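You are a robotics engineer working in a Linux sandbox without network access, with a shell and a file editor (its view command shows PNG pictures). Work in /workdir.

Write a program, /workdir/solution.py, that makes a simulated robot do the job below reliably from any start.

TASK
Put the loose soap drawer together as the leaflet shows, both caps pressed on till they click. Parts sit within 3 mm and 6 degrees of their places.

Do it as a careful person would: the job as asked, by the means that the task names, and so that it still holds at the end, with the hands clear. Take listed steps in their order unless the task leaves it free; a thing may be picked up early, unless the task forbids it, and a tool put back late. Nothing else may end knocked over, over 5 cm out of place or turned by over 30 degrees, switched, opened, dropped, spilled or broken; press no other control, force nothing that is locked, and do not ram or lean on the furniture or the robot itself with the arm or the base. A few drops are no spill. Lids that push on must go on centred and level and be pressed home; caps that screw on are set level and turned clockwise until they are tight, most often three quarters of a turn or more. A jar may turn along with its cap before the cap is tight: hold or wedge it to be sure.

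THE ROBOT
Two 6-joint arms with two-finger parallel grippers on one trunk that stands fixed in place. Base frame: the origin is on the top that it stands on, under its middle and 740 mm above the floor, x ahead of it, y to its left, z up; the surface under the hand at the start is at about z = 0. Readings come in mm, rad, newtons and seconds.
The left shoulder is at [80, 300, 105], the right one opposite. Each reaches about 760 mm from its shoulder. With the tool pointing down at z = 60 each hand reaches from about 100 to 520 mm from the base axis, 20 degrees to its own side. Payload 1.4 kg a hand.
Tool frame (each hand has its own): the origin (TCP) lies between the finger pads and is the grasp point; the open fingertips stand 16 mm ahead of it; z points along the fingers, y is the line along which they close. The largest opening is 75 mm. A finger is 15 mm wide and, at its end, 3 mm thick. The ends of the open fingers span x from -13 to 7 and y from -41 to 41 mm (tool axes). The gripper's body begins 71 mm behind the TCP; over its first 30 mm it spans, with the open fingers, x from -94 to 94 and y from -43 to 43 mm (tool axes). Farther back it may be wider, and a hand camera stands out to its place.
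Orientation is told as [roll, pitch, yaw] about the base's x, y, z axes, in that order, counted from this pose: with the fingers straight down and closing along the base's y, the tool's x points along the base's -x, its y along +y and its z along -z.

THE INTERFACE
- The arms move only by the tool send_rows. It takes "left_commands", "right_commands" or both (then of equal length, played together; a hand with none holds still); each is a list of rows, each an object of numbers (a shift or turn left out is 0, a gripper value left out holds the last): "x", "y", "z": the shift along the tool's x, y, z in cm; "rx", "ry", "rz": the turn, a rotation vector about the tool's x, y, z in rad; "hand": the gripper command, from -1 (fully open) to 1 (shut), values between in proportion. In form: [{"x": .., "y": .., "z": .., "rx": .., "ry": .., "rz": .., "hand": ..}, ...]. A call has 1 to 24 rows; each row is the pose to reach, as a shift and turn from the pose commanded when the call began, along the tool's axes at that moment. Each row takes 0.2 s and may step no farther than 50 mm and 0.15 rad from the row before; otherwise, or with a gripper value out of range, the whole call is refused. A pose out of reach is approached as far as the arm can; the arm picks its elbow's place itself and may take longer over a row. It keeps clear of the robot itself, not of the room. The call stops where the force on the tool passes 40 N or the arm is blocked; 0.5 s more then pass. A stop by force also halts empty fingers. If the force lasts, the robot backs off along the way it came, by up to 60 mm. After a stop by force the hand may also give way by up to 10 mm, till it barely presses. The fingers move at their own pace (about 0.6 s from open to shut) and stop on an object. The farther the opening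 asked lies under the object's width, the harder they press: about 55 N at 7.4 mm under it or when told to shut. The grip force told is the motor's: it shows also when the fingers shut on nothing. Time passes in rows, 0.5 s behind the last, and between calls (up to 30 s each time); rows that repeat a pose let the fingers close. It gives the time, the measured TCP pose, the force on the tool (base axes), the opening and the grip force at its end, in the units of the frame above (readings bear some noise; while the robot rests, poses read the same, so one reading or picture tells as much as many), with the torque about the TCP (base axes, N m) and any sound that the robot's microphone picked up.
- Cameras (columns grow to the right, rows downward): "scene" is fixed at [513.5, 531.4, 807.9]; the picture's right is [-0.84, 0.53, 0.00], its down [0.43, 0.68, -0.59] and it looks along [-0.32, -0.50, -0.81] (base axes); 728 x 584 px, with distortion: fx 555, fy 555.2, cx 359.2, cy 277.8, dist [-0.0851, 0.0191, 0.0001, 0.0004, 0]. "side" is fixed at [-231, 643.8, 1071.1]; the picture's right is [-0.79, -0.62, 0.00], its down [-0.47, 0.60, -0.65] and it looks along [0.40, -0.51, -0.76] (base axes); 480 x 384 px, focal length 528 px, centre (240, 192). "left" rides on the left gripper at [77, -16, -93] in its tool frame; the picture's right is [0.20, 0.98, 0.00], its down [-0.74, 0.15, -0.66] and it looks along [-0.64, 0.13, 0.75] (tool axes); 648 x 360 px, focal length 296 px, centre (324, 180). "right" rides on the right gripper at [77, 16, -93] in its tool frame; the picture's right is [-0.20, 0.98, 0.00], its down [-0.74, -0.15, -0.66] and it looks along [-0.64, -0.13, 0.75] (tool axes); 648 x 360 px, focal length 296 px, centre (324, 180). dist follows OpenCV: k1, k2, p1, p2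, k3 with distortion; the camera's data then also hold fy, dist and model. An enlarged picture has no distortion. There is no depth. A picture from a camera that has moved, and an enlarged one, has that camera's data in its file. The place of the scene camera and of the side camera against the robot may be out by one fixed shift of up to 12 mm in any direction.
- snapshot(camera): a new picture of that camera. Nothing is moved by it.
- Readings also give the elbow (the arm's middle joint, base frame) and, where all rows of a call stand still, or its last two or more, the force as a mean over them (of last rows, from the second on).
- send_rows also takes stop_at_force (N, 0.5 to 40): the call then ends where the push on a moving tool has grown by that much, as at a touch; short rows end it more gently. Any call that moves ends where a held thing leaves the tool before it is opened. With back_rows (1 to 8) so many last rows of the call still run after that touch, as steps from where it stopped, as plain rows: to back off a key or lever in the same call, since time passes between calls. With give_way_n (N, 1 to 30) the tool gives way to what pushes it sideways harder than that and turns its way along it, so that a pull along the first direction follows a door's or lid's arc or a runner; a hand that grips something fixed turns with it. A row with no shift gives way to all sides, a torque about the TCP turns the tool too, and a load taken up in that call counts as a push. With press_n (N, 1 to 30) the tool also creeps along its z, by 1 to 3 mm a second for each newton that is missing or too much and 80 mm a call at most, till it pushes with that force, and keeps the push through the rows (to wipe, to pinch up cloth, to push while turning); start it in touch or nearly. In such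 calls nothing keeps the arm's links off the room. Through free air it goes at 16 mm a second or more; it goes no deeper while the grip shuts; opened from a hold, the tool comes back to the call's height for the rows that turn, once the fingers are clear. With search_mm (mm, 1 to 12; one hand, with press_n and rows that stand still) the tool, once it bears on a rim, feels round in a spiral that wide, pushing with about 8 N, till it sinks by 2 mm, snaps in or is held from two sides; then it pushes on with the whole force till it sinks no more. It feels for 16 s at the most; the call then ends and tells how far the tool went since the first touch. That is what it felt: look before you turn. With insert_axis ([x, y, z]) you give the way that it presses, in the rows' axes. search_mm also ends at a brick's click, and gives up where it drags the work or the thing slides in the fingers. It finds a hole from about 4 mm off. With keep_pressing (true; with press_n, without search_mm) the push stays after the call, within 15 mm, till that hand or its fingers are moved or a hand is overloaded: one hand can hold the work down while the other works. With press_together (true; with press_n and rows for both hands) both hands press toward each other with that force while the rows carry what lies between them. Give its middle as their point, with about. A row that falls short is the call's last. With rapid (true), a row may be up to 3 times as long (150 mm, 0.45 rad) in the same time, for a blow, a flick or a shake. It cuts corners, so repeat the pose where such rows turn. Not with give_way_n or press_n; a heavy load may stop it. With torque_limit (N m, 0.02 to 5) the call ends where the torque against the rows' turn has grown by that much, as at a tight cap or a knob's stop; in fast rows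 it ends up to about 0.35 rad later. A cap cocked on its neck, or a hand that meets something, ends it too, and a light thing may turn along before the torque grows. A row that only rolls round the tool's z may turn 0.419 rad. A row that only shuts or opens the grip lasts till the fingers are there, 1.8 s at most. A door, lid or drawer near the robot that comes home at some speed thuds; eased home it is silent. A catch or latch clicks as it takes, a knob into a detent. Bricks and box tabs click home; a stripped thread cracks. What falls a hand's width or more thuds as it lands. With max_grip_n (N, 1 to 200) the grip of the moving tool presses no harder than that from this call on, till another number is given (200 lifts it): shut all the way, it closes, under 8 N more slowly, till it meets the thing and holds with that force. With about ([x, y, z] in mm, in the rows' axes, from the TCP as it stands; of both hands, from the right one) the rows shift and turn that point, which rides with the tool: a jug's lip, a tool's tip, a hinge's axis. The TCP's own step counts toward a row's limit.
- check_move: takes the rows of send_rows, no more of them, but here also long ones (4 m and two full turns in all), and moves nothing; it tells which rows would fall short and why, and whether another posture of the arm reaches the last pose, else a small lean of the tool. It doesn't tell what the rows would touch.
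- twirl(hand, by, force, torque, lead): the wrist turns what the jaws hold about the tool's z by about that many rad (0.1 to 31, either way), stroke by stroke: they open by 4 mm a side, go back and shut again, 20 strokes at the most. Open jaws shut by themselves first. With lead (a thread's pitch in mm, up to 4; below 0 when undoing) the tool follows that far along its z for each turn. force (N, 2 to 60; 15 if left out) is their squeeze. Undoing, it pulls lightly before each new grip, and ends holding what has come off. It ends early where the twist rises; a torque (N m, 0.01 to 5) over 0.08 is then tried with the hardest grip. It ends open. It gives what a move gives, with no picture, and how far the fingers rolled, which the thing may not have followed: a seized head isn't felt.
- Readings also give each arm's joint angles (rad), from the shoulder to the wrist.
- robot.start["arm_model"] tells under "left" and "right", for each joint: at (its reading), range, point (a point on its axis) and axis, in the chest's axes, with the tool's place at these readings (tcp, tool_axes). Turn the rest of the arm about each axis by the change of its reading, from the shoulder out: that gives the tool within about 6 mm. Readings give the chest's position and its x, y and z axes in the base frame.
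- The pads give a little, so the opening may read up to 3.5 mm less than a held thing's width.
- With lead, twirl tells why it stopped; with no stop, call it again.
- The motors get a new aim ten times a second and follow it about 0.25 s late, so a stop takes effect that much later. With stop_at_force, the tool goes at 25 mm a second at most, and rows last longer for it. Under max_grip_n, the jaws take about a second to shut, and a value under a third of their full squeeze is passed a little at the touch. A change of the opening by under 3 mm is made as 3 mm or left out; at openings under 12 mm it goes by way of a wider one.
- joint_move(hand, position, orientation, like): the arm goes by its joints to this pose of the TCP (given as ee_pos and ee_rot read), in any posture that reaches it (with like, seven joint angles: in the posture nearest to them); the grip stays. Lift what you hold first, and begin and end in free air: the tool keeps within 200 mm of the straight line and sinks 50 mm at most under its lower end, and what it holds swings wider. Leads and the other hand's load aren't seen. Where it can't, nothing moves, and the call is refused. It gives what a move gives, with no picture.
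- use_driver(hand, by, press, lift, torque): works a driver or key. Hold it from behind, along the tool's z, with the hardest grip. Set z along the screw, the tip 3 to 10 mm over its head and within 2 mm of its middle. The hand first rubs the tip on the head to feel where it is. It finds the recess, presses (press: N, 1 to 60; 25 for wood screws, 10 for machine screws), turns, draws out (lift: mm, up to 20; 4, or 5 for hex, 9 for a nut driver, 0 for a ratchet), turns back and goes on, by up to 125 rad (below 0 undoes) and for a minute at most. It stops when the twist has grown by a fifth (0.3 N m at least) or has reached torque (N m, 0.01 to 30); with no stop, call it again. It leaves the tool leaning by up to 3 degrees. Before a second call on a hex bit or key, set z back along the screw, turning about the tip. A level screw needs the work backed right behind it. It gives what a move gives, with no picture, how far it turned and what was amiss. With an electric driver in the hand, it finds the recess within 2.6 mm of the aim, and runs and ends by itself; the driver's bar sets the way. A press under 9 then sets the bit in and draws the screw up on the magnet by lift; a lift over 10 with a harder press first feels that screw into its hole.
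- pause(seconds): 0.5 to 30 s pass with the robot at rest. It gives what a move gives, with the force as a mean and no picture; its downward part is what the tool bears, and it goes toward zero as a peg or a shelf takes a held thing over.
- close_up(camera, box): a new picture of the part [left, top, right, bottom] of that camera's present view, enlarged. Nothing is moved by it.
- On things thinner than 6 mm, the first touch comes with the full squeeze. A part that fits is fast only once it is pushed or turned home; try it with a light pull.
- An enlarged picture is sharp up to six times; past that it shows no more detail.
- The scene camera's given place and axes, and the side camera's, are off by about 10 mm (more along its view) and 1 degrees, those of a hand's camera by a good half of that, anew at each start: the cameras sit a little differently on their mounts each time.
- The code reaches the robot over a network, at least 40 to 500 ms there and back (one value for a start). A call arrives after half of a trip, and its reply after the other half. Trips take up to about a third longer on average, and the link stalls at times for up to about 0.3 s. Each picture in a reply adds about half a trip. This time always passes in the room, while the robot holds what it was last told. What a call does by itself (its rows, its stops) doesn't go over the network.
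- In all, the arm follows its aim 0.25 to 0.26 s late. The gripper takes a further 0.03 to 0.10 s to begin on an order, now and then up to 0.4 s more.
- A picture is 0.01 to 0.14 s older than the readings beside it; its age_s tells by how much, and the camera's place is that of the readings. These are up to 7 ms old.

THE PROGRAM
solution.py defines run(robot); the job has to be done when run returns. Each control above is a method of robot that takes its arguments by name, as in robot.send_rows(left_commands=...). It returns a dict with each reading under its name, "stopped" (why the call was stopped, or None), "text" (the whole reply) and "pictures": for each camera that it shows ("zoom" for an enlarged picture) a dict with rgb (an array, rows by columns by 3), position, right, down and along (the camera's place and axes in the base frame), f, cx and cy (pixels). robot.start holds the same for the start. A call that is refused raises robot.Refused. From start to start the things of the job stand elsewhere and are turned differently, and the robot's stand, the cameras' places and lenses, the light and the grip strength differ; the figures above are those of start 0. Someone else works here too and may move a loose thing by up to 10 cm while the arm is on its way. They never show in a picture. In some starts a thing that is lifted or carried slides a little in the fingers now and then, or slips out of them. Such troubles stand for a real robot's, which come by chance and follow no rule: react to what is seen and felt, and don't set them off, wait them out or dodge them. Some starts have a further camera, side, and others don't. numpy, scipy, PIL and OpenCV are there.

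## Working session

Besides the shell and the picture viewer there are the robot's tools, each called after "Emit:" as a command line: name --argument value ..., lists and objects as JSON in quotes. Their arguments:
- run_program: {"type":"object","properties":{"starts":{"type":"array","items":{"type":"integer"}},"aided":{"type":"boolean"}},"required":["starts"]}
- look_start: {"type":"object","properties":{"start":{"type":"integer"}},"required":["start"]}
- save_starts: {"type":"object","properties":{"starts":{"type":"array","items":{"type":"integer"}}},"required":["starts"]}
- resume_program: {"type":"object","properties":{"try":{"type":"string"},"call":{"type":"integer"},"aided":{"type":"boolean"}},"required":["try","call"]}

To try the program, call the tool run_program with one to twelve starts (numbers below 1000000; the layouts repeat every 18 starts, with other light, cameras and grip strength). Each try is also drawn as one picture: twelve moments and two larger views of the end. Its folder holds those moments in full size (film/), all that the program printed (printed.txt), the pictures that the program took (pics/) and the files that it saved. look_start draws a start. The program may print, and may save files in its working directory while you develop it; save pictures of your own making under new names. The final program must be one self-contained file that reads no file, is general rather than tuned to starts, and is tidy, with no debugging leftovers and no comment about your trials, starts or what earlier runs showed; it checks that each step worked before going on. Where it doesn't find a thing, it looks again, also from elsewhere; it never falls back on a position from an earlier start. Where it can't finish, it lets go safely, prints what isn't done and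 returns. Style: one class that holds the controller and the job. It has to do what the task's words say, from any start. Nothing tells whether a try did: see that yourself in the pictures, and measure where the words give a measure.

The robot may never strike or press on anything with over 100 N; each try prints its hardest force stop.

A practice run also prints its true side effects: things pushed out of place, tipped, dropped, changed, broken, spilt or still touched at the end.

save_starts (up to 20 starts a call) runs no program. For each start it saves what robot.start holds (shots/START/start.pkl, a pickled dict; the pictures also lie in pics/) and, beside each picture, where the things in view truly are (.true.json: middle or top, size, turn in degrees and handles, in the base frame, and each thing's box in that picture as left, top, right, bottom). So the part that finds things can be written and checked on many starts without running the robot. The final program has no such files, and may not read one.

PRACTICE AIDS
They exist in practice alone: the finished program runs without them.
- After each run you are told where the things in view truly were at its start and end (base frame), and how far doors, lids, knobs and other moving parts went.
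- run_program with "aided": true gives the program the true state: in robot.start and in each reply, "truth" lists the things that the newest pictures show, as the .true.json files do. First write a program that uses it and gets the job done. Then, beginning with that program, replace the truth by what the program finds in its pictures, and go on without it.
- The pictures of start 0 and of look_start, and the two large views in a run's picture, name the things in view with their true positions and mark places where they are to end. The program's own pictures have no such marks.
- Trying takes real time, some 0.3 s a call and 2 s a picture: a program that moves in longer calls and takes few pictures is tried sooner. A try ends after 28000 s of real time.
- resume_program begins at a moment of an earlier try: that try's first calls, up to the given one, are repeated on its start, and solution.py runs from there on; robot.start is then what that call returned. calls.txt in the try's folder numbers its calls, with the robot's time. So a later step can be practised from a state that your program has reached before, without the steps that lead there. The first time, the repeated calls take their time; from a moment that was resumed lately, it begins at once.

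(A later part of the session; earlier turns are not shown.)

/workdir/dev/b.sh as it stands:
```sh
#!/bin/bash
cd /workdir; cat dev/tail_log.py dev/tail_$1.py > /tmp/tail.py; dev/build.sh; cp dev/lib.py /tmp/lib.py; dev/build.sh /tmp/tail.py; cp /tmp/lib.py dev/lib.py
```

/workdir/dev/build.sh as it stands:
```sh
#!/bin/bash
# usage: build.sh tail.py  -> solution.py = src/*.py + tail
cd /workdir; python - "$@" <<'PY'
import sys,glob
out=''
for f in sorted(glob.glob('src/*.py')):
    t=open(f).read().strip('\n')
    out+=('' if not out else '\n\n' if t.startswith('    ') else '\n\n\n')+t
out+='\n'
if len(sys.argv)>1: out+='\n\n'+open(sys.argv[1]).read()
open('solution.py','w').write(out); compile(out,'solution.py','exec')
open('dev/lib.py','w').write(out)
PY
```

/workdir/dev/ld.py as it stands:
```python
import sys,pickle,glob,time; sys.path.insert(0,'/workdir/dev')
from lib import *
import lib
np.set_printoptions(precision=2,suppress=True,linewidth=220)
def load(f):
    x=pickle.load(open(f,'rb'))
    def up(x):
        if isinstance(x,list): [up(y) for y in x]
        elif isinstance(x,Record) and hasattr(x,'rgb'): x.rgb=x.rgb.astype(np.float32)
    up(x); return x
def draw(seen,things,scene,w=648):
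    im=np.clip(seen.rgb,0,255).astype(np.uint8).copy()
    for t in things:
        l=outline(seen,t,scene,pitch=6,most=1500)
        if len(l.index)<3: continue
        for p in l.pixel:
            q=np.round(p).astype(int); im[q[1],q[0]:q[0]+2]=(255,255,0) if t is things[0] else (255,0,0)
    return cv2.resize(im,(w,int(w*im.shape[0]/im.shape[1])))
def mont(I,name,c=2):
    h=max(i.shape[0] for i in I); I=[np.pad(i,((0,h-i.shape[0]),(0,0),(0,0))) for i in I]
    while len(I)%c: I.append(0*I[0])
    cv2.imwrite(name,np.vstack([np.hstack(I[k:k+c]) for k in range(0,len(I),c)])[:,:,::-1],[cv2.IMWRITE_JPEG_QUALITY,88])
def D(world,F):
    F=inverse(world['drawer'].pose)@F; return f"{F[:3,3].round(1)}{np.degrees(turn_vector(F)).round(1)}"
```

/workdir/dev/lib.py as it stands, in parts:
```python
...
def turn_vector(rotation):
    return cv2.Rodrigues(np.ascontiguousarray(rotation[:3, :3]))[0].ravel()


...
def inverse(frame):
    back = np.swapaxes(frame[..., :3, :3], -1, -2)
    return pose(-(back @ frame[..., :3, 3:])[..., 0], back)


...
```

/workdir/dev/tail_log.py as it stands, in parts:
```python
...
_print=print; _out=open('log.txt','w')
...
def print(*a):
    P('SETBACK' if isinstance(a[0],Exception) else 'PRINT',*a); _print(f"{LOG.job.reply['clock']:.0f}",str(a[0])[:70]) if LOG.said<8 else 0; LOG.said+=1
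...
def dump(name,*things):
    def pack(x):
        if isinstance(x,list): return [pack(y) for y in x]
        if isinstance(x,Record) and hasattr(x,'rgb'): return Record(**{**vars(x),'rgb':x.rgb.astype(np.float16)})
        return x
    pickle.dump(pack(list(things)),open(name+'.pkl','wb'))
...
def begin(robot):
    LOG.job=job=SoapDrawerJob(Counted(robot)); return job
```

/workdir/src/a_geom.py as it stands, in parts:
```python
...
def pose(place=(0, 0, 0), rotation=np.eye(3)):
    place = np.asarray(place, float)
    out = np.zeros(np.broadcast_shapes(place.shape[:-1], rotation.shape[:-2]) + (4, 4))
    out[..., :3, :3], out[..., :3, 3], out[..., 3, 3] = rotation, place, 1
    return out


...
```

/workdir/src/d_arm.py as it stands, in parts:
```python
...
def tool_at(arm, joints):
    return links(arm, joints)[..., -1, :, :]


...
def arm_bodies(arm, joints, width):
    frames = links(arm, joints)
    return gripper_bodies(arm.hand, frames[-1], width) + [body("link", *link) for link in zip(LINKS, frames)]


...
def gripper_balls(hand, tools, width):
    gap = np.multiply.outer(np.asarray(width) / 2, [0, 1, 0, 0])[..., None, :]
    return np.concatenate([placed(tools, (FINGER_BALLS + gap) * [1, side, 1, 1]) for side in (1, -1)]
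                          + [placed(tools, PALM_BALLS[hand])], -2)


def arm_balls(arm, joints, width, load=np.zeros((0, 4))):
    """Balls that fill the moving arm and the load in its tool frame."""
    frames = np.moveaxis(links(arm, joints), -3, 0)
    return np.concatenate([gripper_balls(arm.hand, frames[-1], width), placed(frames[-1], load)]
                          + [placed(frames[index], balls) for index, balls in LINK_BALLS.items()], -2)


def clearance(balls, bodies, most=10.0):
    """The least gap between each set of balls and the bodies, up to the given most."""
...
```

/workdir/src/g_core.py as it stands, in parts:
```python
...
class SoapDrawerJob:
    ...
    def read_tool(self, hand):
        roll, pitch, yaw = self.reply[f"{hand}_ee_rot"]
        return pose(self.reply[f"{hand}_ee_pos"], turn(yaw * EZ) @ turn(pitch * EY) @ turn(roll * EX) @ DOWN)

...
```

```bash
cd /workdir; awk '$1+0>=420 && $1+0<=480' runs/017_start3/log.txt | cut -c1-260; grep -n snap runs/017_start*/log.txt; echo; grep -v "glide\|TEXT\|glance\|travel" runs/017_start4/log.txt | cut -c1-150 | sed -n '50,175p'
```

```text
 421.1#215  glide r [0.8 0.4 1.1] [ 0.2 -0.4 -0. ] F [ 0.3 -0.1 -1.3] [   9.3 -220.4   16.2][ -0.    0.5 -50.1] {'pace': 5, 'stop_at_force': 25} 
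 421.1#215   way siphon cap right insert 0.6 0.0
 421.1#215  insert
 424.7#217   glance r 0.89/447 [-0.4  1.   0.2]
 430.1#219   glance l 0.80/446 [1.2 1.1 0.2]
 430.1#222   m30 ri le si  0.84/171 moved 1.6 [ 64.1 -42.1  69.1][  0.8  -0.7 -44.9] [0.87, 0.88, 0.79]
 435.3#223   glide r [3.3 1.4 3.8] [ 0.5 -0.7 -0.1] F [1.7 1.  0.2] [ 60.1 -46.3  41.2][ -0.7   0.5 -44.9] {'stop_at_force': 10} 
 435.3#226   m31 ri le si  0.65/162 moved 3.4 [ 60.8 -44.5  39. ][ -1.5   0.7 -44.9] [0.89, 0.81, 0.75]
 435.3#226   lower
 435.3#226   push
 439.5#227    glide r [ -0.9  -0.9 -35.8] [-0.9  0.8 -0. ] F [-1.  -2.3  0.2] [ 62.2 -42.9  37.7][ -0.4   0.2 -44.8] {'pace': 2.5, 'touching': True, 'stop_at_force': 16} stopped in row 7 (right hand): the force on the tool changed by as muc
 439.5#227   push
 442.9#228    glide r [ -0.8  -1.2 -43.7] [-0.6  0.7 -0.1] F [-2.5 -1.8 12.3] [ 63.6 -41.3  35.8][  0.5  -0.2 -44.7] {'pace': 2.5, 'touching': True, 'stop_at_force': 30} stopped in row 13 (right hand): the force on the tool changed by as mu
 442.9#228   let_go
 447.9#230    glide r [-0.9  0.3  9.2] [ 1.  -1.2 -0.1] F [-0.6 -1.5 -0.6]   
 447.9#233   m32 ri le si  0.78/217 moved 1.4 [ 64.2 -44.2  17.3][  0.2  -0.3 -45. ] [0.87, 0.85, 0.77]
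 447.9#233   misfit siphon cap [1.3 0.5 0.3]
 447.9#233  misfit siphon cap [1.3 0.5 0.3]
 447.9#233  press
 462.4#237   glance l 0.78/718 [-0.6 -0.7 -0.1]
 465.0#238   glide l [ 0.8  0.6 -0.4] [-0.  -0.2 -0.1] F [-0.8 -0.5  1.4]   
 465.0#238   push
 465.0#239     TEXT ['heard: snap']
 469.0#239    glide l [  0.5  -0.7 -14.4] [-0.3  1.4 -0. ] F [-6.4 -0.7 26.6]  {'pace': 2.5, 'touching': True, 'stop_at_force': 30} 
 471.2#240   glide l [0.3 1.5 1.3] [ 0.1 -0.2  0.1] F [-1.3  1.2  0.3]   
 474.2#242   glance l 0.81/643 [-1.2 -1.6 -0.7]
runs/017_start3/log.txt:176: 465.0#239     TEXT ['heard: snap']
runs/017_start3/log.txt:416:1284.3#577     TEXT ['heard: snap']
runs/017_start4/log.txt:181: 389.9#238     TEXT ['heard: snap']
runs/017_start4/log.txt:260: 538.3#333     TEXT ['heard: snap']

 239.2#145  SETBACK the right arm fell short
 239.2#145  get_clear
 248.1#151   i19 softener cup 0.86/568 lead 66
 248.1#151  inspected softener cup [ -78.3 -171.7    0.1][-0.4  0.  88.3] 0.86 66.0
 248.1#151   way softener cup right insert 5.9 10.0
 248.1#151  take right softener cup [-19.  -3.  53.] [ 0.    0.34 -0.94] 6.0
 259.2#155   m20 ri ri  0.85/602 moved 0.8 [ -78.  -171.1    0.1][-0.  -0.2 88.5] [0.84, 0.84]
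 262.6#157   m21 ri  0.87/373 moved 0.4 [ -78.1 -171.2    0. ][-0.1  0.1 88.5] [0.86]
 267.6#160  got 5.2
 269.6#161   way softener cup right insert 5.2 10.0
 269.6#161  insert
 279.8#169   m22 ri le le ri  0.86/1230 moved 0.8 [ 36.3 -45.8  66.7][-0.6  0.3  0. ] [0.79, 0.86, 0.86, 0.79]
 282.9#174   m23 ri le le ri  0.85/1220 moved 1.4 [ 38.6 -43.1  67.5][ 0.1 -0.1  0. ] [0.78, 0.86, 0.86, 0.78]
 282.9#174   lower
 304.3#186   let_go
 308.2#192   m24 ri si ri sc  0.83/1321 moved 1.5 [ 36.6 -44.6   4.1][ 0.  -0.  -0.2] [0.79, 0.87, 0.79, 0.86]
 308.2#192   misfit softener cup [0.1 1.4 0.2]
 308.2#192  SITS softener cup [ 36.6 -44.6   4.1][ 0.  -0.  -0.2]
 314.1#195   forget front panel
 320.1#198   i25 siphon cap 0.89/197 lead 25
 320.1#198  inspected siphon cap [  10.3 -220.8   -0.5][ 0.3 -0.3  1.4] 0.89 25.0
 328.9#202   look_about ['front panel']
 336.4#206   i26 front panel 0.40/117 lead 1
 336.4#206   look_about ['front panel']
 351.7#212   i27 front panel 0.52/476 lead 12
 351.7#212   way siphon cap right insert 0.7 0.0
 351.7#212  take right siphon cap [-2.  0. 42.] [ 0.17  0.   -0.98] 19
 357.0#215   m28 ri ri  0.95/143 moved 1.0 [  10.1 -220.1   -0.4][ 0.  -0.6  1.4] [0.79, 0.79]
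 360.2#217   m29 ri  0.94/92 moved 0.3 [   9.9 -220.    -0.6][ 0.4 -0.3  1.4] [0.74]
 368.1#222  got 17.8
 370.1#223   way siphon cap right insert 0.5 0.0
 370.1#223  insert
 381.3#231   m30 ri le sc  0.84/187 moved 0.9 [ 62.  -41.7  67.6][-0.2 -0.1 30.2] [0.82, 0.79, 0.83]
 385.2#235   m31 ri le sc  0.71/182 moved 2.3 [ 60.1 -44.   41.7][-0.1 -0.2 29.8] [0.87, 0.74, 0.81]
 385.2#235   lower
 389.9#237   push
 393.4#238   let_go
 397.0#243   m32 ri le si  0.77/204 moved 0.5 [ 61.5 -45.1  16.3][ 0.1  0.2 29.8] [0.81, 0.8, 0.81]
 397.0#243   misfit siphon cap [0.2 0.4 0.2]
 397.0#243  SITS siphon cap [ 61.6 -45.1  16.2][ 0.1 -0.  -0.2]
 407.1#249   i33 prewash sieve 0.73/279 lead 71
 407.1#249  inspected prewash sieve [ -55.3 -311.4   -0.3][  0.2  -0.2 -96.4] 0.73 71.0
 407.1#249   way prewash sieve right insert 0.6 0.0
 407.1#249  take right prewash sieve [-1. -1. 53.] [ 0.12  0.12 -0.98] 12.0
 415.4#253   m34 ri ri  0.84/220 moved 0.7 [ -55.  -311.3   -0.6][  0.4  -0.6 -95.8] [0.8, 0.8]
 418.5#255   m35 ri  0.85/144 moved 0.4 [ -55.3 -311.4   -0.5][  0.5  -0.6 -95.9] [0.88]
 423.4#258  got 10.5
 425.5#259   way prewash sieve right insert 0.3 0.0
 425.5#259  insert
 442.7#268   m36 ri le sc  0.85/563 moved 0.8 [-58.  -41.2  67.5][-0.6  0.7 -0.4] [0.77, 0.78, 0.85]
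 445.8#272   m37 ri le sc  0.83/562 moved 0.6 [-57.4 -44.2  65.1][0.1 0.1 0.1] [0.75, 0.78, 0.82]
 445.8#272   lower
 450.8#277    m38 ri le sc  0.83/557 moved 0.5 [-58.7 -46.6  62. ][-0.  -0.1 -0. ] [0.78, 0.79, 0.83]
 467.3#285   let_go
 471.0#290   m39 ri si sc  0.82/218 moved 0.9 [-56.6 -44.3   3.9][-0.1 -0.  -0.1] [0.79, 0.8, 0.78]
 471.0#290   misfit prewash sieve [-0.1  0.8  0.2]
 471.0#290  SITS prewash sieve [-56.6 -44.3   3.9][-0.  -0.  -0.1]
 476.3#293   forget front panel
 481.7#296   i40 release catch 0.81/184 lead 21
 481.7#296  inspected release catch [  35.3 -279.3   -0.3][ -1.3  -1.3 121.9] 0.81 21.0
 492.1#300   i41 front panel 0.58/180 lead 1
 492.1#300   way release catch right insert 2.6 0.0
 492.1#300  take right release catch [ 4.  4. 24.] [-0.35 -0.35 -0.87] 18
 496.5#303   m42 ri ri  0.89/149 moved 0.7 [  35.5 -279.4   -0.2][ -3.8  -0.9 121.9] [0.83, 0.83]
 499.5#305   m43 ri  0.79/93 moved 0.3 [  35.7 -279.4   -0.3][ -4.6  -0.8 121.9] [0.76]
 504.4#308  got 16.8
 506.4#309   way release catch right insert 1.1 0.0
 506.4#309  insert
 518.9#317   m44 ri le sc  0.77/177 moved 1.4 [72.7 34.9 88.1][  3.    2.2 135. ] [0.85, 0.8, 0.79]
 523.5#321   m45 ri le sc  0.70/170 moved 1.7 [75.1 31.2 50.6][  2.2   1.5 134.9] [0.8, 0.79, 0.73]
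 523.5#321   lower
 532.3#329    m46 ri le sc  0.67/148 moved 0.7 [75.4 30.6 47.5][  0.5   1.1 135.1] [0.78, 0.79, 0.72]
 538.3#332   push
 540.6#333   let_go
 544.6#338   m47 le si ri  0.79/213 moved 0.5 [75.  31.6 38. ][ -0.7   2.  135. ] [0.77, 0.8, 0.83]
 544.6#338   misfit release catch [0.  0.1 1.7]
 544.6#338  SITS release catch [75.  31.9 38. ][-0. -0.  0.]
 551.7#340  SETBACK the left arm fell short
 551.7#340  get_clear
 553.0#341  SETBACK the left arm fell short
 553.0#341  get_clear
 554.1#342  SETBACK the left arm fell short
 554.1#342  get_clear
 555.2#343  SETBACK the left arm fell short
 555.2#343  get_clear
 556.5#344  SETBACK the left arm fell short
 556.5#344  get_clear
 557.6#345  SETBACK the left arm fell short
 557.6#345  get_clear
 558.7#346  SETBACK the left arm fell short
 558.7#346  get_clear
 559.9#347  SETBACK the left arm fell short
 559.9#347  get_clear
 561.0#348  SETBACK the left arm fell short
 561.0#348  get_clear
 562.1#349  SETBACK the left arm fell short
 562.1#349  get_clear
 563.2#350  SETBACK the left arm fell short
 563.2#350  get_clear
```

```bash
cd /workdir; cut -c1-230 runs/017_start8/log.txt | sed -n '1,110p'
```

```text
  43.3#21   look_about ['prewash sieve', 'front panel']
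  63.6#23    glance l 0.80/477 [-0.1 -0.5  0.3]
  67.5#25    glance l 0.86/325 [ 0.4 -0.8  0.4]
  67.5#25   look_about ['prewash sieve', 'front panel']
  79.1#28    glance r 0.86/452 [-0.   0.3  0.9]
  87.1#31    glance l 0.83/489 [ 0.2 -0.  -0.2]
  87.1#31   look_about ['front panel']
  95.1#33    glance l 0.80/397 [-0.3 -1.2 -0.1]
 103.4#36    glance r 0.86/389 [0.2 0.2 0.4]
 103.4#36   look_about ['front panel']
 103.4#36   look_about ['front panel']
 117.8#40    glance l 0.87/473 [-0.  -0.7 -0.7]
 124.3#42 surveyed [('long d', 0.69), ('liquid', 0.61), ('short ', 0.69), ('soften', 0.8), ('siphon', 0.69), ('prewas', 0.6), ('releas', 0.72), ('level ', 0.81), ('front ', 0.7)]
 129.6#44   glance l 0.87/457 [ 0.  -0.2  0.7]
 137.3#48   glance l 0.87/353 [0.5 0.2 0.1]
 137.3#49   i1 long divider 0.76/262 lead 53
 137.3#49  inspected long divider [ 18.1 145.1   0.4][   0.4    0.  -179.9] 0.76 53.0
 137.3#49   way long divider left hand_over 8.5 
 137.3#49  take left long divider [37.  0. 52.] [-0.5   0.   -0.87] 4
 145.5#52   glance l 0.85/374 [-0.   0.1  0.3]
 145.5#53   m2 le le  0.78/386 moved 0.8 [ 17.9 145.    0.8][ -0.5  -0.3 180. ] [0.84, 0.84]
 148.6#54   glide l [-2.   0.5  0.3] [ 0.2 -0.1  0. ] F [-0.6  0.7 -0.2]  {'stop_at_force': 10} 
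 148.6#55   m3 le  0.70/295 moved 1.1 [ 18.2 144.8   1. ][ -1.2  -0.2 179.8] [0.81]
 150.2#56   glide l [-0.8  0.3 -0.2] [ 0.2 -0.1 -0.1] F [ 0.7 -1.   0.4]   
 152.0#57   glide l [-0.6 -0.  -0.7] [-0.   0.2 -0. ] F [0.3 0.7 0.7]  {'stop_at_force': 10} 
 153.3#58  got 3.1
 155.3#59  glide l [ 0.4 -0.9  1. ] [-0.1  0.  -0.1] F [-0.2 -1.1 -1.5] [ 17.6 145.6  18. ][ -1.3  -0.6 179.8] {'pace': 5, 'stop_at_force': 25} 
 155.3#59   way long divider left hand_over 6.7 
 155.3#59  hand_over
 160.8#60   take right long divider [-53.   0.  49.] [ 0.77  0.   -0.64] 4
 165.4#63    m4  ri  0.59/256 moved 7.3 [-97.8 -71.5  66.5][-2.4 -5.6 96.1] [0.53, 0.8]
 168.4#64    glide r [ 0.1  1.  -0.1] [-0.3  0.1 -0.3] F [-1.1 -0.2 -0.4]  {'stop_at_force': 10} 
 168.4#66    m5 ri  0.62/115 moved 5.3 [-98.2 -70.8  67.6][-4.3 -4.1 95.5] [0.7]
 170.1#67    glide r [-0.4  0.7  0.1] [ 0.1  0.1 -0.1] F [-0.4  0.  -1.2]   
 171.9#68    glide r [-0.2  0.6 -0.2] [ 0.2  0.2 -0.1] F [ 0.8 -0.4  0.5]  {'stop_at_force': 10} 
 173.3#69   got 3.1
 173.3#69   let_go
 177.0#71    glide l [-0.5 -1.1  0.3] [ 0.3 -0.1 -0.7] F [-0.2 -0.5 -1.3]   
 181.8#72   way long divider right insert 2.7 0.0
 181.8#72  insert
 188.2#75   glance r 0.89/428 [-0.5  0.2 -0.3]
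 195.8#78   glance l 0.80/387 [ 0.   0.5 -0.3]
 195.8#82   m6 ri le ri le  0.64/623 moved 14.1 [ -7.2 -11.9  66.2][-0.3 -4.3 -0.9] [0.83, 0.76, 0.83, 0.76]
 199.0#83   glide r [-0.5 -0.9 -1.5] [0.2 0.6 0.1] F [-0.5 -1.8 -1. ] [  0.9 -11.2  67. ][-0.  -0.6 -0.1] {'stop_at_force': 10} 
 199.0#87   m7 ri le le ri  0.61/567 moved 2.0 [ -0.8 -10.2  66.9][ 0.2 -0.4 -0. ] [0.84, 0.77, 0.77, 0.84]
 199.0#87   lower
 201.6#88    glide r [-1.2 -0.8  0.4] [-0.1  0.4 -0.1] F [-0.3  1.6 -0.8] [  1.3 -10.7  62.4][ 0.2 -0.4  0.1] {'stop_at_force': 8} 
 202.9#89    glide r [-0.7 -0.3  0. ] [0.1 0.2 0. ] F [ 0.2 -0.3  0.4] [  0.8 -11.6  62.7][-0.1 -0.2 -0. ] {'stop_at_force': 8} 
 204.9#90    glide r [-3.2 -0.4 -2.1] [0.  1.1 0.4] F [0.5 1.  1.9] [  4.1 -10.9  58. ][ 0.3 -1.  -0.4] {'touching': True, 'stop_at_force': 8} 
 206.3#91    glide r [-0.1 -1.  -0.1] [-0.4 -0.3 -0.1] F [ 0.4  0.7 -0.5] [ 3.6 -9.5 61.7][ 0.6 -0.7 -0.4]  
 206.3#95    m8 ri le le ri  0.60/507 moved 0.5 [ 4.  -9.4 61.8][ 0.7 -0.7 -0.3] [0.85, 0.79, 0.79, 0.85]
 208.9#96    glide r [ 0.2  0.5 -0.4] [ 0.4  0.2 -0.1] F [-1.2  0.1 -0.8] [  0.2 -12.8  63.1][-0.3 -0.3  0.1] {'stop_at_force': 8} 
 210.3#97    glide r [0.3 0.6 1.9] [0.1 0.  0. ] F [1.1 1.6 0. ] [ -0.1 -12.8  60.6][-0.1 -0.  -0. ] {'stop_at_force': 8} 
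 212.1#98    glide r [-3.7  0.  -1.8] [0.  1.1 0.5] F [-0.3  1.2  3.1] [  4.6 -11.2  57.6][ 0.2 -1.1 -0.5] {'touching': True, 'stop_at_force': 10} 
 213.5#99    glide r [0.9 1.  0.9] [ 0.2 -0.3 -0.2] F [ 0.4 -1.1 -1.2] [  3.8 -12.6  60.5][-0.  -0.8 -0.3]  
 213.5#103    m9 ri le le ri  0.60/501 moved 1.1 [  4.2 -13.5  60.4][-0.2 -1.  -0.4] [0.85, 0.77, 0.77, 0.85]
 216.2#104    glide r [ 0.9 -0.  -0. ] [ 0.2 -0.3 -0. ] F [-0.5 -1.4 -1.4] [ -1.1 -12.4  62.3][-0.2  0.2  0. ] {'stop_at_force': 8} 
 217.6#105    glide r [ 0.4 -0.6 -0.7] [ 0.1 -0.1 -0. ] F [-0.2  0.4 -1.7] [ -0.7 -11.6  63.1][-0.1  0.1  0. ] {'stop_at_force': 8} 
 219.8#106    glide r [-1.1 -0.7 -3.7] [0.1 0.3 0.1] F [-0.2  0.1  0.4] [  1.1 -11.1  59. ][ 0.  -0.3 -0.1] {'touching': True, 'stop_at_force': 12} 
 221.2#107    glide r [ 0.4 -0.5 -1.3] [ 0.  -0.  -0.1] F [-1.  -2.  -1.5] [  0.6 -10.6  64.2][-0.  -0.3  0.1]  
 221.2#111    m10 ri le le ri  0.59/502 moved 2.1 [  1.4 -10.6  64.7][ 1.1  0.3 -0.3] [0.83, 0.77, 0.77, 0.83]
 223.8#112    glide r [ 1.3 -1.4  1.3] [ 0.1 -0.6 -0.1] F [-0.2 -2.1 -1. ] [ -2.1 -11.2  60.7][-0.2  0.5  0.1] {'stop_at_force': 8} 
 225.2#113    glide r [ 0.  -1.1  1.4] [ 0.  -0.3  0. ] F [-0.2  1.9 -0.1] [ -0.6 -11.1  60.9][-0.1  0.3 -0. ] {'stop_at_force': 8} 
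 226.6#114    glide r [-0.4 -0.6  1.8] [ 0.1 -0.1  0.1] F [ 1.2  2.4 -0.1] [  0.2 -11.5  60.7][-0.1  0.  -0.1] {'stop_at_force': 8} 
 228.3#115    glide r [-3.5  0.  -1.7] [0.2 1.3 0.3] F [0.  1.7 2.3] [  4.7 -11.3  57.7][ 0.2 -1.3 -0.3] {'touching': True, 'stop_at_force': 14} 
 229.7#116    glide r [-0.4  0.7  2.3] [ 0.  -0.2 -0. ] F [-0.4  0.1 -2.6] [  5.1 -11.9  59.3][ 0.1 -1.2 -0.3]  
 229.7#120    m11 ri le le ri  0.60/546 moved 2.7 [  3.9 -11.4  58.2][-1.  -1.7  0.1] [0.85, 0.78, 0.78, 0.85]
 232.5#121    glide r [-2.7  0.1 -1.5] [0.1 1.3 0.3] F [-1.1  0.8  1.3] [  3.9 -11.5  57.3][ 0.2 -1.3 -0.3] {'stop_at_force': 8} 
 234.1#122    glide r [-2.6  0.1 -1.7] [0.1 1.1 0.3] F [-0.3 -0.1  0.9] [  3.6 -11.5  57.3][ 0.2 -1.  -0.3] {'stop_at_force': 8} 
 235.7#123    glide r [-1.7  0.3 -1.9] [0.1 0.8 0.2] F [0.5 0.2 0.8] [  2.5 -11.9  57.4][ 0.1 -0.8 -0.2] {'stop_at_force': 8} 
 237.0#124    glide r [-2.1  1.  -1.6] [ 0.5  0.6 -0. ] F [-0.9  0.   1.6] [  2.9 -12.7  57. ][-0.3 -0.7  0. ] {'stop_at_force': 8} 
 238.4#125    glide r [-1.8  0.6 -1.6] [ 0.3  0.8 -0. ] F [0.  1.6 3.1] [  2.8 -12.2  57.1][-0.1 -0.9  0. ] {'stop_at_force': 8} 
 239.8#126    glide r [-1.6 -0.2 -1.4] [0.2 0.7 0.1] F [-0.4  0.7  2.8] [  2.2 -11.5  56.8][ 0.  -0.8 -0.1] {'stop_at_force': 8} 
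 242.0#127    glide r [-4.2 -0.8 -3.9] [-0.2  1.9  0.6] F [-1.2  1.1  4.2] [  5.6 -10.1  52.6][ 0.6 -1.8 -0.6] {'touching': True, 'stop_at_force': 16} 
 243.4#128    glide r [ 1.  -0.8  1.2] [-0.3 -0.5 -0.1] F [-0.6 -0.9  0.1] [ 4.  -9.2 55. ][ 0.8 -1.3 -0.4]  
 243.4#132    m12 ri le le ri  0.59/501 moved 5.2 [ 8.1 -9.4 56.8][ 0.8 -2.2 -0.3] [0.84, 0.78, 0.78, 0.84]
 246.4#133    glide r [-1.8 -2.8 -2.2] [-0.7  0.8  0.3] F [ 0.3 -0.4  2.3] [ 1.6 -8.3 57.5][ 0.8 -0.6 -0.3] {'stop_at_force': 8} 
 248.0#134    glide r [-1.4 -1.7 -2.5] [-0.4  0.5  0.3] F [-0.9 -1.5  1.2] [ 1.4 -9.7 57.6][ 0.5 -0.4 -0.3] {'stop_at_force': 8} 
 249.6#135    glide r [-1.5 -1.2 -2.6] [-0.4  0.5  0.2] F [-0.2  0.8  3. ] [  1.6 -10.1  57.7][ 0.5 -0.4 -0.2] {'stop_at_force': 8} 
 251.2#136    glide r [-0.9 -1.3 -1.9] [-0.4  0.6  0.1] F [-0.2 -1.6  2.6] [  1.1 -10.1  57.1][ 0.5 -0.5 -0.1] {'stop_at_force': 8} 
 252.5#137    glide r [-0.9 -1.2 -1.9] [-0.4  0.6  0.1] F [-0.6 -0.5  3. ] [  1.  -10.2  57.1][ 0.5 -0.5 -0.1] {'stop_at_force': 8} 
 253.9#138    glide r [-1.3 -0.5 -1.3] [-0.3  0.6  0. ] F [0.9 0.2 3.8] [  1.7 -10.8  56.5][ 0.4 -0.5 -0. ] {'stop_at_force': 8} 
 256.1#139    glide r [-2.1 -0.5 -2.6] [-0.   0.6  0.3] F [-1.4  0.   3.8] [  2.5 -11.1  50.4][ 0.2 -0.6 -0.3] {'touching': True, 'stop_at_force': 18} 
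 257.5#140    glide r [1.2 0.5 1.5] [-0.1 -0.4 -0.1] F [ 0.2 -0.5  0.8] [  1.1 -11.7  52.5][ 0.2 -0.2 -0.1]  
 257.5#144    m13 le ri le ri  0.58/573 moved 7.5 [  0.7 -11.5  55.4][ 0.1 -2.8 -0.3] [0.77, 0.83, 0.77, 0.83]
 257.5#144  SETBACK the long divider does not go in
 257.5#144  get_clear
 260.6#145   glide r [5.5 2.6 6.2] [ 0.4 -2.2 -0.4] F [-0.1 -1.  -2. ] [ -6.  -16.   65.5][-0.9 -0.8  0.1] {'pace': 5, 'stop_at_force': 25} 
 260.6#145   way long divider right insert 2.1 0.0
 260.6#145  insert
 262.6#147   glance r 0.88/407 [-0.9  0.7 -0. ]
 265.4#149   glance l 0.85/344 [ 0.8  1.5 -0. ]
 265.4#153   m14 le ri le ri  0.64/567 moved 1.0 [ -7.3 -13.7  66.2][-0.4  1.6  0.7] [0.74, 0.82, 0.74, 0.82]
 268.0#154   glide r [0.9 0.  1.5] [-0.  -0.3 -0.1] F [ 0.2 -1.5 -1.1] [ -1.1 -12.2  63.3][-0.1  0.3  0.1] {'stop_at_force': 10} 
 268.0#158   m15 le ri le ri  0.65/568 moved 0.5 [ -1.3 -12.   63.2][-0.1  0.2  0.3] [0.76, 0.83, 0.76, 0.83]
 268.0#158   lower
 270.2#159    glide r [ 0.6 -0.1  0.6] [ 0.2 -0.1  0. ] F [-0.5 -1.   0.7] [ -0.7 -12.3  61.9][-0.2  0.  -0. ] {'stop_at_force': 8} 
 272.2#160    glide r [-2.3  0.1 -2.7] [0.2 0.9 0.2] F [-0.1  1.   1.5] [  3.2 -11.7  58.5][ 0.  -1.  -0.2] {'touching': True, 'stop_at_force': 8} 
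 273.6#161    glide r [-0.7  0.3 -0.6] [-0.1  0.  -0. ] F [-1.5 -0.6 -0.1] [  3.9 -11.7  63.1][ 0.1 -1.  -0.2]  
 273.6#165    m16 ri le le ri  0.65/564 moved 0.9 [  4.1 -11.8  62.3][ 0.  -1.  -0.3] [0.82, 0.76, 0.76, 0.82]
 276.0#166    glide r [-0.7  0.5 -0.2] [0.2 0.1 0.2] F [-1.  -1.5 -1.5] [  0.9 -12.7  62.8][-0.2 -0.1 -0.2] {'stop_at_force': 8} 
 277.4#167    glide r [-0.9  0.1 -0.6] [ 0.  -0.2  0.1] F [-0.1  0.8 -0.9] [  0.7 -12.   62.9][-0.1  0.2 -0.1] {'stop_at_force': 8} 
 279.6#168    glide r [-4.   0.5 -1.3] [0.3 1.3 0.3] F [1.  2.  1.8] [  5.3 -11.7  57.4][ 0.1 -1.4 -0.3] {'touching': True, 'stop_at_force': 10} 
 281.1#169    glide r [-2.6 -0.4 -1.5] [0.1 1.2 0.2] F [0.3 0.7 0.7] [  3.6 -10.8  57.3][ 0.2 -1.2 -0.2] {'stop_at_force': 8} 
 282.7#170    glide r [-3.  -0.1 -1.1] [0.1 1.  0.3] F [-0.2 -1.5 -0.1] [  3.9 -11.2  56.8][ 0.1 -1.  -0.3] {'stop_at_force': 8} 
 284.3#171    glide r [-2.5 -0.2 -1.7] [0.1 1.  0.2] F [0.9 1.4 1.6] [  3.4 -11.2  57.4][ 0.1 -1.  -0.2] {'stop_at_force': 8} 
 285.9#172    glide r [-2.6 -0.1 -1.3] [0.1 0.9 0.1] F [ 0.1 -1.8  0.3] [  3.4 -11.2  56.8][ 0.1 -0.9 -0.1] {'stop_at_force': 8} 
 287.3#173    glide r [-1.8 -0.5 -1.5] [0.1 0.9 0. ] F [0.  0.1 1.1] [  2.5 -10.9  57. ][ 0.1 -0.9 -0. ] {'stop_at_force': 8} 
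 288.6#174    glide r [-2.1 -0.4 -1.4] [-0.   0.8  0.2] F [ 0.3 -0.2  0.2] [  2.7 -11.   56.8][ 0.2 -0.8 -0.2] {'stop_at_force': 8} 
 290.8#175    glide r [-3.2 -0.  -5.5] [-0.   1.5  0.3] F [-0.3 -0.7  2.9] [  4.5 -11.1  53.9][ 0.4 -1.4 -0.3] {'touching': True, 'stop_at_force': 10} 
```

View /workdir/runs/017_start8/m7.jpg

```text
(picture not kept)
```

View /workdir/runs/017_start8/m4.jpg

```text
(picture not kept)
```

```bash
cd /workdir; dev/build.sh; cat > dev/self0.py <<'E'
from ld import *
arm=Record(hand='left',base=pose([80,300,105]),offsets=np.zeros(6),soft=False)
S=[[-0.75,-0.26,2.32,1.34,0.06,0.09],[-0.7,-0.32,2.34,1.32,0.05,0.1],[-0.62,-0.39,2.36,1.3,0.05,0.12],[-0.47,-0.29,2.34,1.31,-0.04,0.06],[-0.57,-0.33,2.33,1.42,0.02,0.12],[-0.39,-0.5,2.4,1.32,0.02,0.44],[-0.53,-0.38,2.35,1.3,-0.01,0.09],[-0.32,-0.25,2.35,1.27,-0.08,0.05],[-0.07,-0.69,2.45,0.98,0.57,0.04],[-0.28,-0.13,2.29,1.23,-0.73,-0.36]]
for j in np.array(S):
    B=arm_bodies(arm,j,0); t=tool_at(arm,j)
    b=gripper_balls('left',t,0)
    print(j,t[:3,3]-[80,300,0],[round(float(clearance(b,[k],200)),1) for k in B[4:6]], 'wrist', [round(float(clearance(arm_balls(arm,j,0)[-7:],[k],200)),1) for k in B[4:6]])
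E
cd dev; python3 self0.py; cat ../src/a_geom.py | sed -n 1,200p
```

```text
[-0.75 -0.26  2.32  1.34  0.06  0.09] [ 72.   -58.84  76.89] [25.8, -17.4] wrist [138.1, -26.4]
[-0.7  -0.32  2.34  1.32  0.05  0.1 ] [ 73.94 -57.15  76.28] [22.0, -18.3] wrist [133.7, -26.4]
[-0.62 -0.39  2.36  1.3   0.05  0.12] [ 78.72 -52.45  76.44] [17.5, -18.6] wrist [129.1, -26.4]
[-0.47 -0.29  2.34  1.31 -0.04  0.06] [ 80.17 -51.14  73.41] [22.6, -17.3] wrist [135.2, -26.4]
[-0.57 -0.33  2.33  1.42  0.02  0.12] [ 61.33 -41.62  88.24] [9.9, -17.5] wrist [127.3, -26.4]
[-0.39 -0.5   2.4   1.32  0.02  0.44] [ 73.77 -46.99  77.46] [16.5, 5.8] wrist [115.8, -26.4]
[-0.53 -0.38  2.35  1.3  -0.01  0.09] [ 80.74 -53.82  77.55] [20.4, -17.0] wrist [131.8, -26.4]
[-0.32 -0.25  2.35  1.27 -0.08  0.05] [ 89.45 -45.95  65.47] [15.9, -16.1] wrist [137.3, -26.4]
[-0.07 -0.69  2.45  0.98  0.57  0.04] [153.2   77.73 106.4 ] [-26.9, -23.2] wrist [128.3, -26.6]
[-0.28 -0.13  2.29  1.23 -0.73 -0.36] [  99.06 -131.86   88.76] [8.6, -8.3] wrist [154.4, -26.5]
from types import SimpleNamespace as Record

import cv2
import numpy as np
from scipy.spatial import ConvexHull

EX, EY, EZ = np.eye(3)
DOWN = np.diag([-1.0, 1.0, -1.0])
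CHANCE = np.random.default_rng(0)


# ---------------------------------------------------------------- poses

def unit(v):
    return v / np.maximum(np.linalg.norm(v, axis=-1, keepdims=True), 1e-9)


def turn(vector):
    """Rotation matrices of rotation vectors."""
    v = np.asarray(vector, float)
    angle = np.linalg.norm(v, axis=-1)[..., None, None]
    k = unit(v)
    cross = np.zeros(v.shape + (3,))
    cross[..., [2, 0, 1], [1, 2, 0]] = k
    cross[..., [1, 2, 0], [2, 0, 1]] = -k
    return np.eye(3) + np.sin(angle) * cross + (1 - np.cos(angle)) * cross @ cross


def turn_vector(rotation):
    return cv2.Rodrigues(np.ascontiguousarray(rotation[:3, :3]))[0].ravel()


def pose(place=(0, 0, 0), rotation=np.eye(3)):
    place = np.asarray(place, float)
    out = np.zeros(np.broadcast_shapes(place.shape[:-1], rotation.shape[:-2]) + (4, 4))
    out[..., :3, :3], out[..., :3, 3], out[..., 3, 3] = rotation, place, 1
    return out


def inverse(frame):
    back = np.swapaxes(frame[..., :3, :3], -1, -2)
    return pose(-(back @ frame[..., :3, 3:])[..., 0], back)


def apply(frame, points):
    return points @ np.swapaxes(frame[..., :3, :3], -1, -2) + frame[..., None, :3, 3]


def shifted(frame, shift):
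    return pose(frame[..., :3, 3] + shift, frame[..., :3, :3])


def nudged(frame, step):
    """The frame shifted by step[:3] and turned about its own origin by step[3:], in outer axes."""
    return pose(frame[..., :3, 3] + step[..., :3], turn(step[..., 3:]) @ frame[..., :3, :3])


def step_to(frame, goal):
    return np.r_[goal[:3, 3] - frame[:3, 3], turn_vector(goal[:3, :3] @ frame[:3, :3].T)]


def spread(mm, degrees):
    """Covariance of a step."""
    return np.diag(np.r_[np.ones(3) * mm, np.radians(np.ones(3) * degrees)] ** 2)


# ---------------------------------------------------------------- shapes

def box(x0, x1, y0, y1, z0, z1, bevel=0.3):
    return Record(kind="box", low=np.array([min(x0, x1), min(y0, y1), z0], float),
                  high=np.array([max(x0, x1), max(y0, y1), z1], float), bevel=bevel)


def rod(x, y, radius, z0, z1, bevel=1.0):
    return Record(kind="rod", low=np.array([x - radius, y - radius, z0], float),
                  high=np.array([x + radius, y + radius, z1], float), bevel=bevel)


def hull(corners):
    corners = np.array(corners, float)
    return Record(kind="hull", low=corners.min(0), high=corners.max(0), corners=corners,
                  planes=np.unique(ConvexHull(corners).equations.round(6), axis=0))


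def line_edge(a, b, side1, side2, bevel=0.0):
    """Rows of edge samples: point, tangent, the two faces' normals, bevel radius."""
    a, b = np.array(a, float), np.array(b, float)
    length = np.linalg.norm(b - a)
    count = max(int(length / 1.5), 1)
    rim = min(bevel + 0.5, length / 2)
    at = rim + (length - 2 * rim) * (np.arange(count)[:, None] + 0.5) / count
    return np.c_[a + unit(b - a) * at, np.tile(np.r_[unit(b - a), side1, side2, bevel], (count, 1))]


def ring_edge(x, y, z, radius, up=0, bevel=0.0, flat=False):
    """A circle about z: a rim that faces up or down, a mark on an end face, or a groove."""
    angle = np.linspace(0, 2 * np.pi, int(radius * 4.2), endpoint=False)
    out = np.c_[np.cos(angle), np.sin(angle), 0 * angle]
    end = np.tile(EZ * up, (len(out), 1))
    return np.c_[out * radius + [x, y, z], np.cross(EZ, out), end if up else out,
                 end if flat else out, np.full(len(out), bevel)]


def solid_edges(solid):
    low, high = solid.low, solid.high
    if solid.kind == "rod":
        (x, y, _), radius = (low + high) / 2, (high[0] - low[0]) / 2
        flank = line_edge((x, y, low[2] + 1), (x, y, high[2] - 1), 0 * EZ, 0 * EZ)
        flanks = [np.c_[flank[:, :-1], np.full(len(flank), side * radius)] for side in (1, -1)]
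        return flanks + [ring_edge(x, y, low[2], radius, -1, solid.bevel),
                         ring_edge(x, y, high[2], radius, 1, solid.bevel)]
    edges = []
    if solid.kind == "box":
        for along in range(3):
            i, j = (along + 1) % 3, (along + 2) % 3
            for si, sj in ((1, 1), (1, -1), (-1, 1), (-1, -1)):
                a = low.copy()
                a[i], a[j] = (high if si > 0 else low)[i], (high if sj > 0 else low)[j]
                b = a + np.eye(3)[along] * (high - low)
                edges.append(line_edge(a, b, np.eye(3)[i] * si, np.eye(3)[j] * sj, solid.bevel))
        return edges
    on = np.abs(solid.corners @ solid.planes[:, :3].T + solid.planes[:, 3]) < 1e-3
    for i, j in zip(*np.triu_indices(len(solid.planes), 1)):
        ends = solid.corners[on[:, i] & on[:, j]]
        if len(ends) == 2:
            edges.append(line_edge(*ends, solid.planes[i, :3], solid.planes[j, :3]))
    return edges


def gaps(solids, points):
    """Signed distance from points to the nearest of the solids."""
    least = np.full(points.shape[:-1], np.inf)
    for solid in solids:
        if solid.kind == "hull":
            gap = (points @ solid.planes[:, :3].T + solid.planes[:, 3]).max(-1)
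        else:
            half = (solid.high - solid.low) / 2
            x, y, z = np.moveaxis(np.abs(points - solid.low - half), -1, 0)
            if solid.kind == "rod":
                x, y, z = np.hypot(x, y) - half[0], -half[1], z - half[2]
            else:
                x, y, z = x - half[0], y - half[1], z - half[2]
            gap = np.sqrt(np.maximum(x, 0) ** 2 + np.maximum(y, 0) ** 2 + np.maximum(z, 0) ** 2)
            gap += np.minimum(np.maximum(np.maximum(x, y), z), 0)
        least = np.minimum(least, gap)
    return least


def ray_depths(solids, origin, rays, shrink=0.0):
    """How far along each ray, in its own lengths, the first of the solids is met."""
    nearest = np.full(len(rays), np.inf)
    rays = np.where(np.abs(rays) < 1e-9, 1e-9, rays)
    steep = (1 / rays).T
    for solid in solids:
        if solid.kind == "hull":
            rate = solid.planes[:, :3] @ rays.T
            rate[np.abs(rate) < 1e-9] = 1e-9
            at = -(solid.planes[:, :3] @ origin + solid.planes[:, 3] + shrink)[:, None] / rate
            enter, leave = np.where(rate < 0, at, 0).max(0), np.where(rate > 0, at, np.inf).min(0)
        else:
            inset = shrink + 0.3 * solid.bevel * (shrink > 0)
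            a = (solid.low + inset - origin)[:, None] * steep
            b = (solid.high - inset - origin)[:, None] * steep
            enter, leave = np.minimum(a, b).max(0), np.maximum(a, b).min(0)
            if solid.kind == "rod":
                off = origin[:2] - (solid.low + solid.high)[:2] / 2
                square = rays[:, 0] ** 2 + rays[:, 1] ** 2
                middle = -(rays[:, :2] @ off) / square
                radius = (solid.high[0] - solid.low[0]) / 2 - inset
                chord = middle ** 2 - (off @ off - radius ** 2) / square
                chord = np.sign(chord) * np.sqrt(np.abs(chord))
                enter, leave = np.maximum(enter, middle - chord), np.minimum(leave, middle + chord)
        nearest = np.where((enter < leave) & (enter > 0) & (enter < nearest), enter, nearest)
    return nearest


def shape(colour, solids, marks=(), plain=(), bulk=None):
    """A rigid thing: its solids and the edges that show on it. Plain solids show no edges.
    The bulk is a rough stand-in for the solids."""
    rows = np.vstack([edge for solid in solids for edge in solid_edges(solid)])
    solids = list(solids) + list(plain)
    point, tangent, side1, side2 = np.split(rows[:, :12], 4, axis=1)
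    flank = ~side1.any(1)
    filled = [gaps(solids, point + 0.2 * (a * side1 + b * side2)) < 0 for a, b in ((1, -1), (-1, 1), (1, 1))]
    count = np.sum(filled, axis=0)
    hollow = (count == 2) & ~(filled[0] & filled[1]) & ~flank
    rows[hollow & filled[0], 6:9] *= -1
    rows[hollow & filled[1], 9:12] *= -1
    rows[hollow, 12] = 0
    kept = (count == 0) | hollow | flank
    order = np.flatnonzero(kept)
    rows = np.vstack([rows[kept], *marks])
    hollow = np.r_[hollow[kept], np.zeros(len(rows) - len(order), bool)]
    low, high = np.min([s.low for s in solids], 0), np.max([s.high for s in solids], 0)
    return Record(colour=colour, solids=solids, bulk=bulk or solids, edges=rows, hollow=hollow, low=low, high=high,
                  mark=np.arange(len(rows)) >= len(order), middle=(low + high) / 2,
                  radius=np.linalg.norm(high - low) / 2, lot=np.arange(len(rows)) * 0.618034 % 1)
```

```bash
cd /workdir; cat > dev/tail_p.py <<'E'
def rows_for(base,tools):
    moves=inverse(base)@tools
    return [dict(zip(("x","y","z","rx","ry","rz"),np.r_[m[:3,3]/10,turn_vector(m)].tolist())) for m in moves]
def run(robot):
    job=begin(robot); arm=job.arms[0]
    base=job.read_tool('left')
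    S=np.array([[-0.63,-0.3,2.35,1.31,-0.13,-0.83],[-0.75,-0.26,2.4,1.34,0.06,0.0],[-0.24,-0.64,2.47,1.27,0.,0.69],[-0.17,-0.76,2.49,1.43,-0.35,-1.74]])
    for j in S:
        t=time.time(); r=robot.check_move(left_commands=rows_for(base,tool_at(arm.nominal,j[None])))
        _print(j,time.time()-t,{k:v for k,v in r.items() if k!='pictures'})
    r=robot.check_move(left_commands=rows_for(base,tool_at(arm.nominal,S))); _print(r['text'])
E
dev/b.sh p
```

```text
(no output)
```

Emit:
run_program --starts '[3]'

```text
start 3: the program ran to its end; ended at 2 s after 5 calls; force stops 0; side effects: none; picture: runs/018_start3/film.png
truly, at the start (base frame, mm): long divider middle [332.0, 204.0, 40.0], turned -89.0 degrees; short divider middle [390.0, 310.0, 40.0], turned -89.0 degrees; liquid gate middle [310.0, 308.0, 40.0], turned -89.0 degrees; softener cup middle [309.0, -97.0, 39.0], turned -89.0 degrees; prewash sieve middle [292.0, -284.0, 35.0], turned -100.0 degrees; level float middle [143.0, 254.0, 11.0], turned -157.0 degrees; drawer front panel middle [444.0, -159.0, 47.0], turned -89.0 degrees; siphon cap middle [360.0, -161.0, 33.0], turned -89.0 degrees; release catch middle [260.0, -206.0, 22.0], turned 57.0 degrees; soap drawer middle [346.0, 59.0, 42.0], turned -89.0 degrees; soap drawer parts board middle [336.0, 59.0, 12.0], turned -89.0 degrees; soap drawer leaflet middle [599.0, 90.0, 133.0], turned -92.0 degrees; small yellow t-shirt middle [260.0, 544.0, 30.0], its own corners (two of the hem, then the upper outer ends) [[207.0, 527.0, 1.0], [218.0, 590.0, 1.0], [240.0, 639.0, 1.0], [305.0, 528.0, 1.0]], the middle of its top edge [247.0, 595.0, 33.0], 21% lying open
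truly, at the end (base frame, mm): long divider middle [332.0, 204.0, 40.0], turned -89.0 degrees; short divider middle [390.0, 310.0, 40.0], turned -89.0 degrees; liquid gate middle [310.0, 308.0, 40.0], turned -89.0 degrees; softener cup middle [309.0, -97.0, 39.0], turned -89.0 degrees; prewash sieve middle [292.0, -284.0, 35.0], turned -100.0 degrees; level float middle [143.0, 254.0, 11.0], turned -157.0 degrees; drawer front panel middle [444.0, -159.0, 47.0], turned -89.0 degrees; siphon cap middle [360.0, -161.0, 33.0], turned -89.0 degrees; release catch middle [260.0, -206.0, 22.0], turned 57.0 degrees; soap drawer middle [346.0, 59.0, 42.0], turned -89.0 degrees; soap drawer parts board middle [336.0, 59.0, 12.0], turned -89.0 degrees; soap drawer leaflet middle [599.0, 90.0, 133.0], turned -92.0 degrees; small yellow t-shirt middle [260.0, 544.0, 30.0], its own corners (two of the hem, then the upper outer ends) [[207.0, 527.0, 1.0], [218.0, 590.0, 1.0], [240.0, 639.0, 1.0], [305.0, 528.0, 1.0]], the middle of its top edge [247.0, 595.0, 33.0], 21% lying open
[-0.63 -0.3   2.35  1.31 -0.13 -0.83] 1.0911028385162354 {'stopped': None, 'text': 'every row is in reach', 'every row is in reach': ''}
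[-0.75 -0.26  2.4   1.34  0.06  0.  ] 0.509406566619873 {'stopped': None, 'text': "left hand would fall short: row 1 (row 1: the arm would meet the robot's body; short by 48.0 mm and 0.14 rad; no clear posture reaches the last pose from here)", 'left hand would fall short': "row 1 (row 1: the arm would meet the robot's body; short by 48.0 mm and 0.14 rad; no clear posture reaches the last pose from here)"}
[-0.24 -0.64  2.47  1.27  0.    0.69] 0.45796728134155273 {'stopped': None, 'text': "left hand would fall short: row 1 (row 1: the arm would meet the robot's body; short by 18.0 mm and 0.035 rad; no clear posture reaches the last pose from here)", 'left hand would fall short': "row 1 (row 1: the arm would meet the robot's body; short by 18.0 mm and 0.035 rad; no clear posture reaches the last pose from here)"}
[-0.17 -0.76  2.49  1.43 -0.35 -1.74] 0.39780592918395996 {'stopped': None, 'text': "left hand would fall short: row 1 (row 1: the arm would meet the robot's body; short by 35.0 mm and 0.279 rad; no clear posture reaches the last pose from here)", 'left hand would fall short': "row 1 (row 1: the arm would meet the robot's body; short by 35.0 mm and 0.279 rad; no clear posture reaches the last pose from here)"}
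left hand would fall short: row 2, 3, 4 (row 2: the arm would meet the robot's body; short by 28.0 mm and 0.611 rad; no clear posture reaches the last pose from here)
```

```bash
cd /workdir; cat > dev/tail_p.py <<'E'
def rows_for(base,tools):
    moves=inverse(base)@tools
    return [dict(zip(("x","y","z","rx","ry","rz"),np.r_[m[:3,3]/10,turn_vector(m)].tolist())) for m in moves]
def run(robot):
    job=begin(robot); rng=np.random.default_rng(int(abs(robot.start['left_ee_pos'][2])*1000)+int(time.time()))
    out=[]
    while len(out)<450:
        arm=job.arms[len(out)%2]; base=job.read_tool(arm.hand)
        j=rng.uniform([-1.3,-1.2,1.9,0.2,-1.1,-2.0],[1.3,0.7,2.9,1.5,1.1,2.0])
        t=tool_at(arm.nominal,j)
        if not (15<t[2,3]<260 and t[2,2]<-0.45): continue
        n=Record(**vars(arm.nominal),hand=arm.hand)
        c=float(clearance(gripper_balls(arm.hand,t,75),arm_bodies(n,j,0)[4:6],200))
        if not -35<c<45 or (c>15 and rng.random()<0.6): continue
        r=robot.check_move(**{arm.hand+'_commands':rows_for(base,t[None])})
        out.append((arm.hand,j,r['text']))
    pickle.dump(out,open('probe.pkl','wb'))
E
dev/b.sh p
```

```text
(no output)
```

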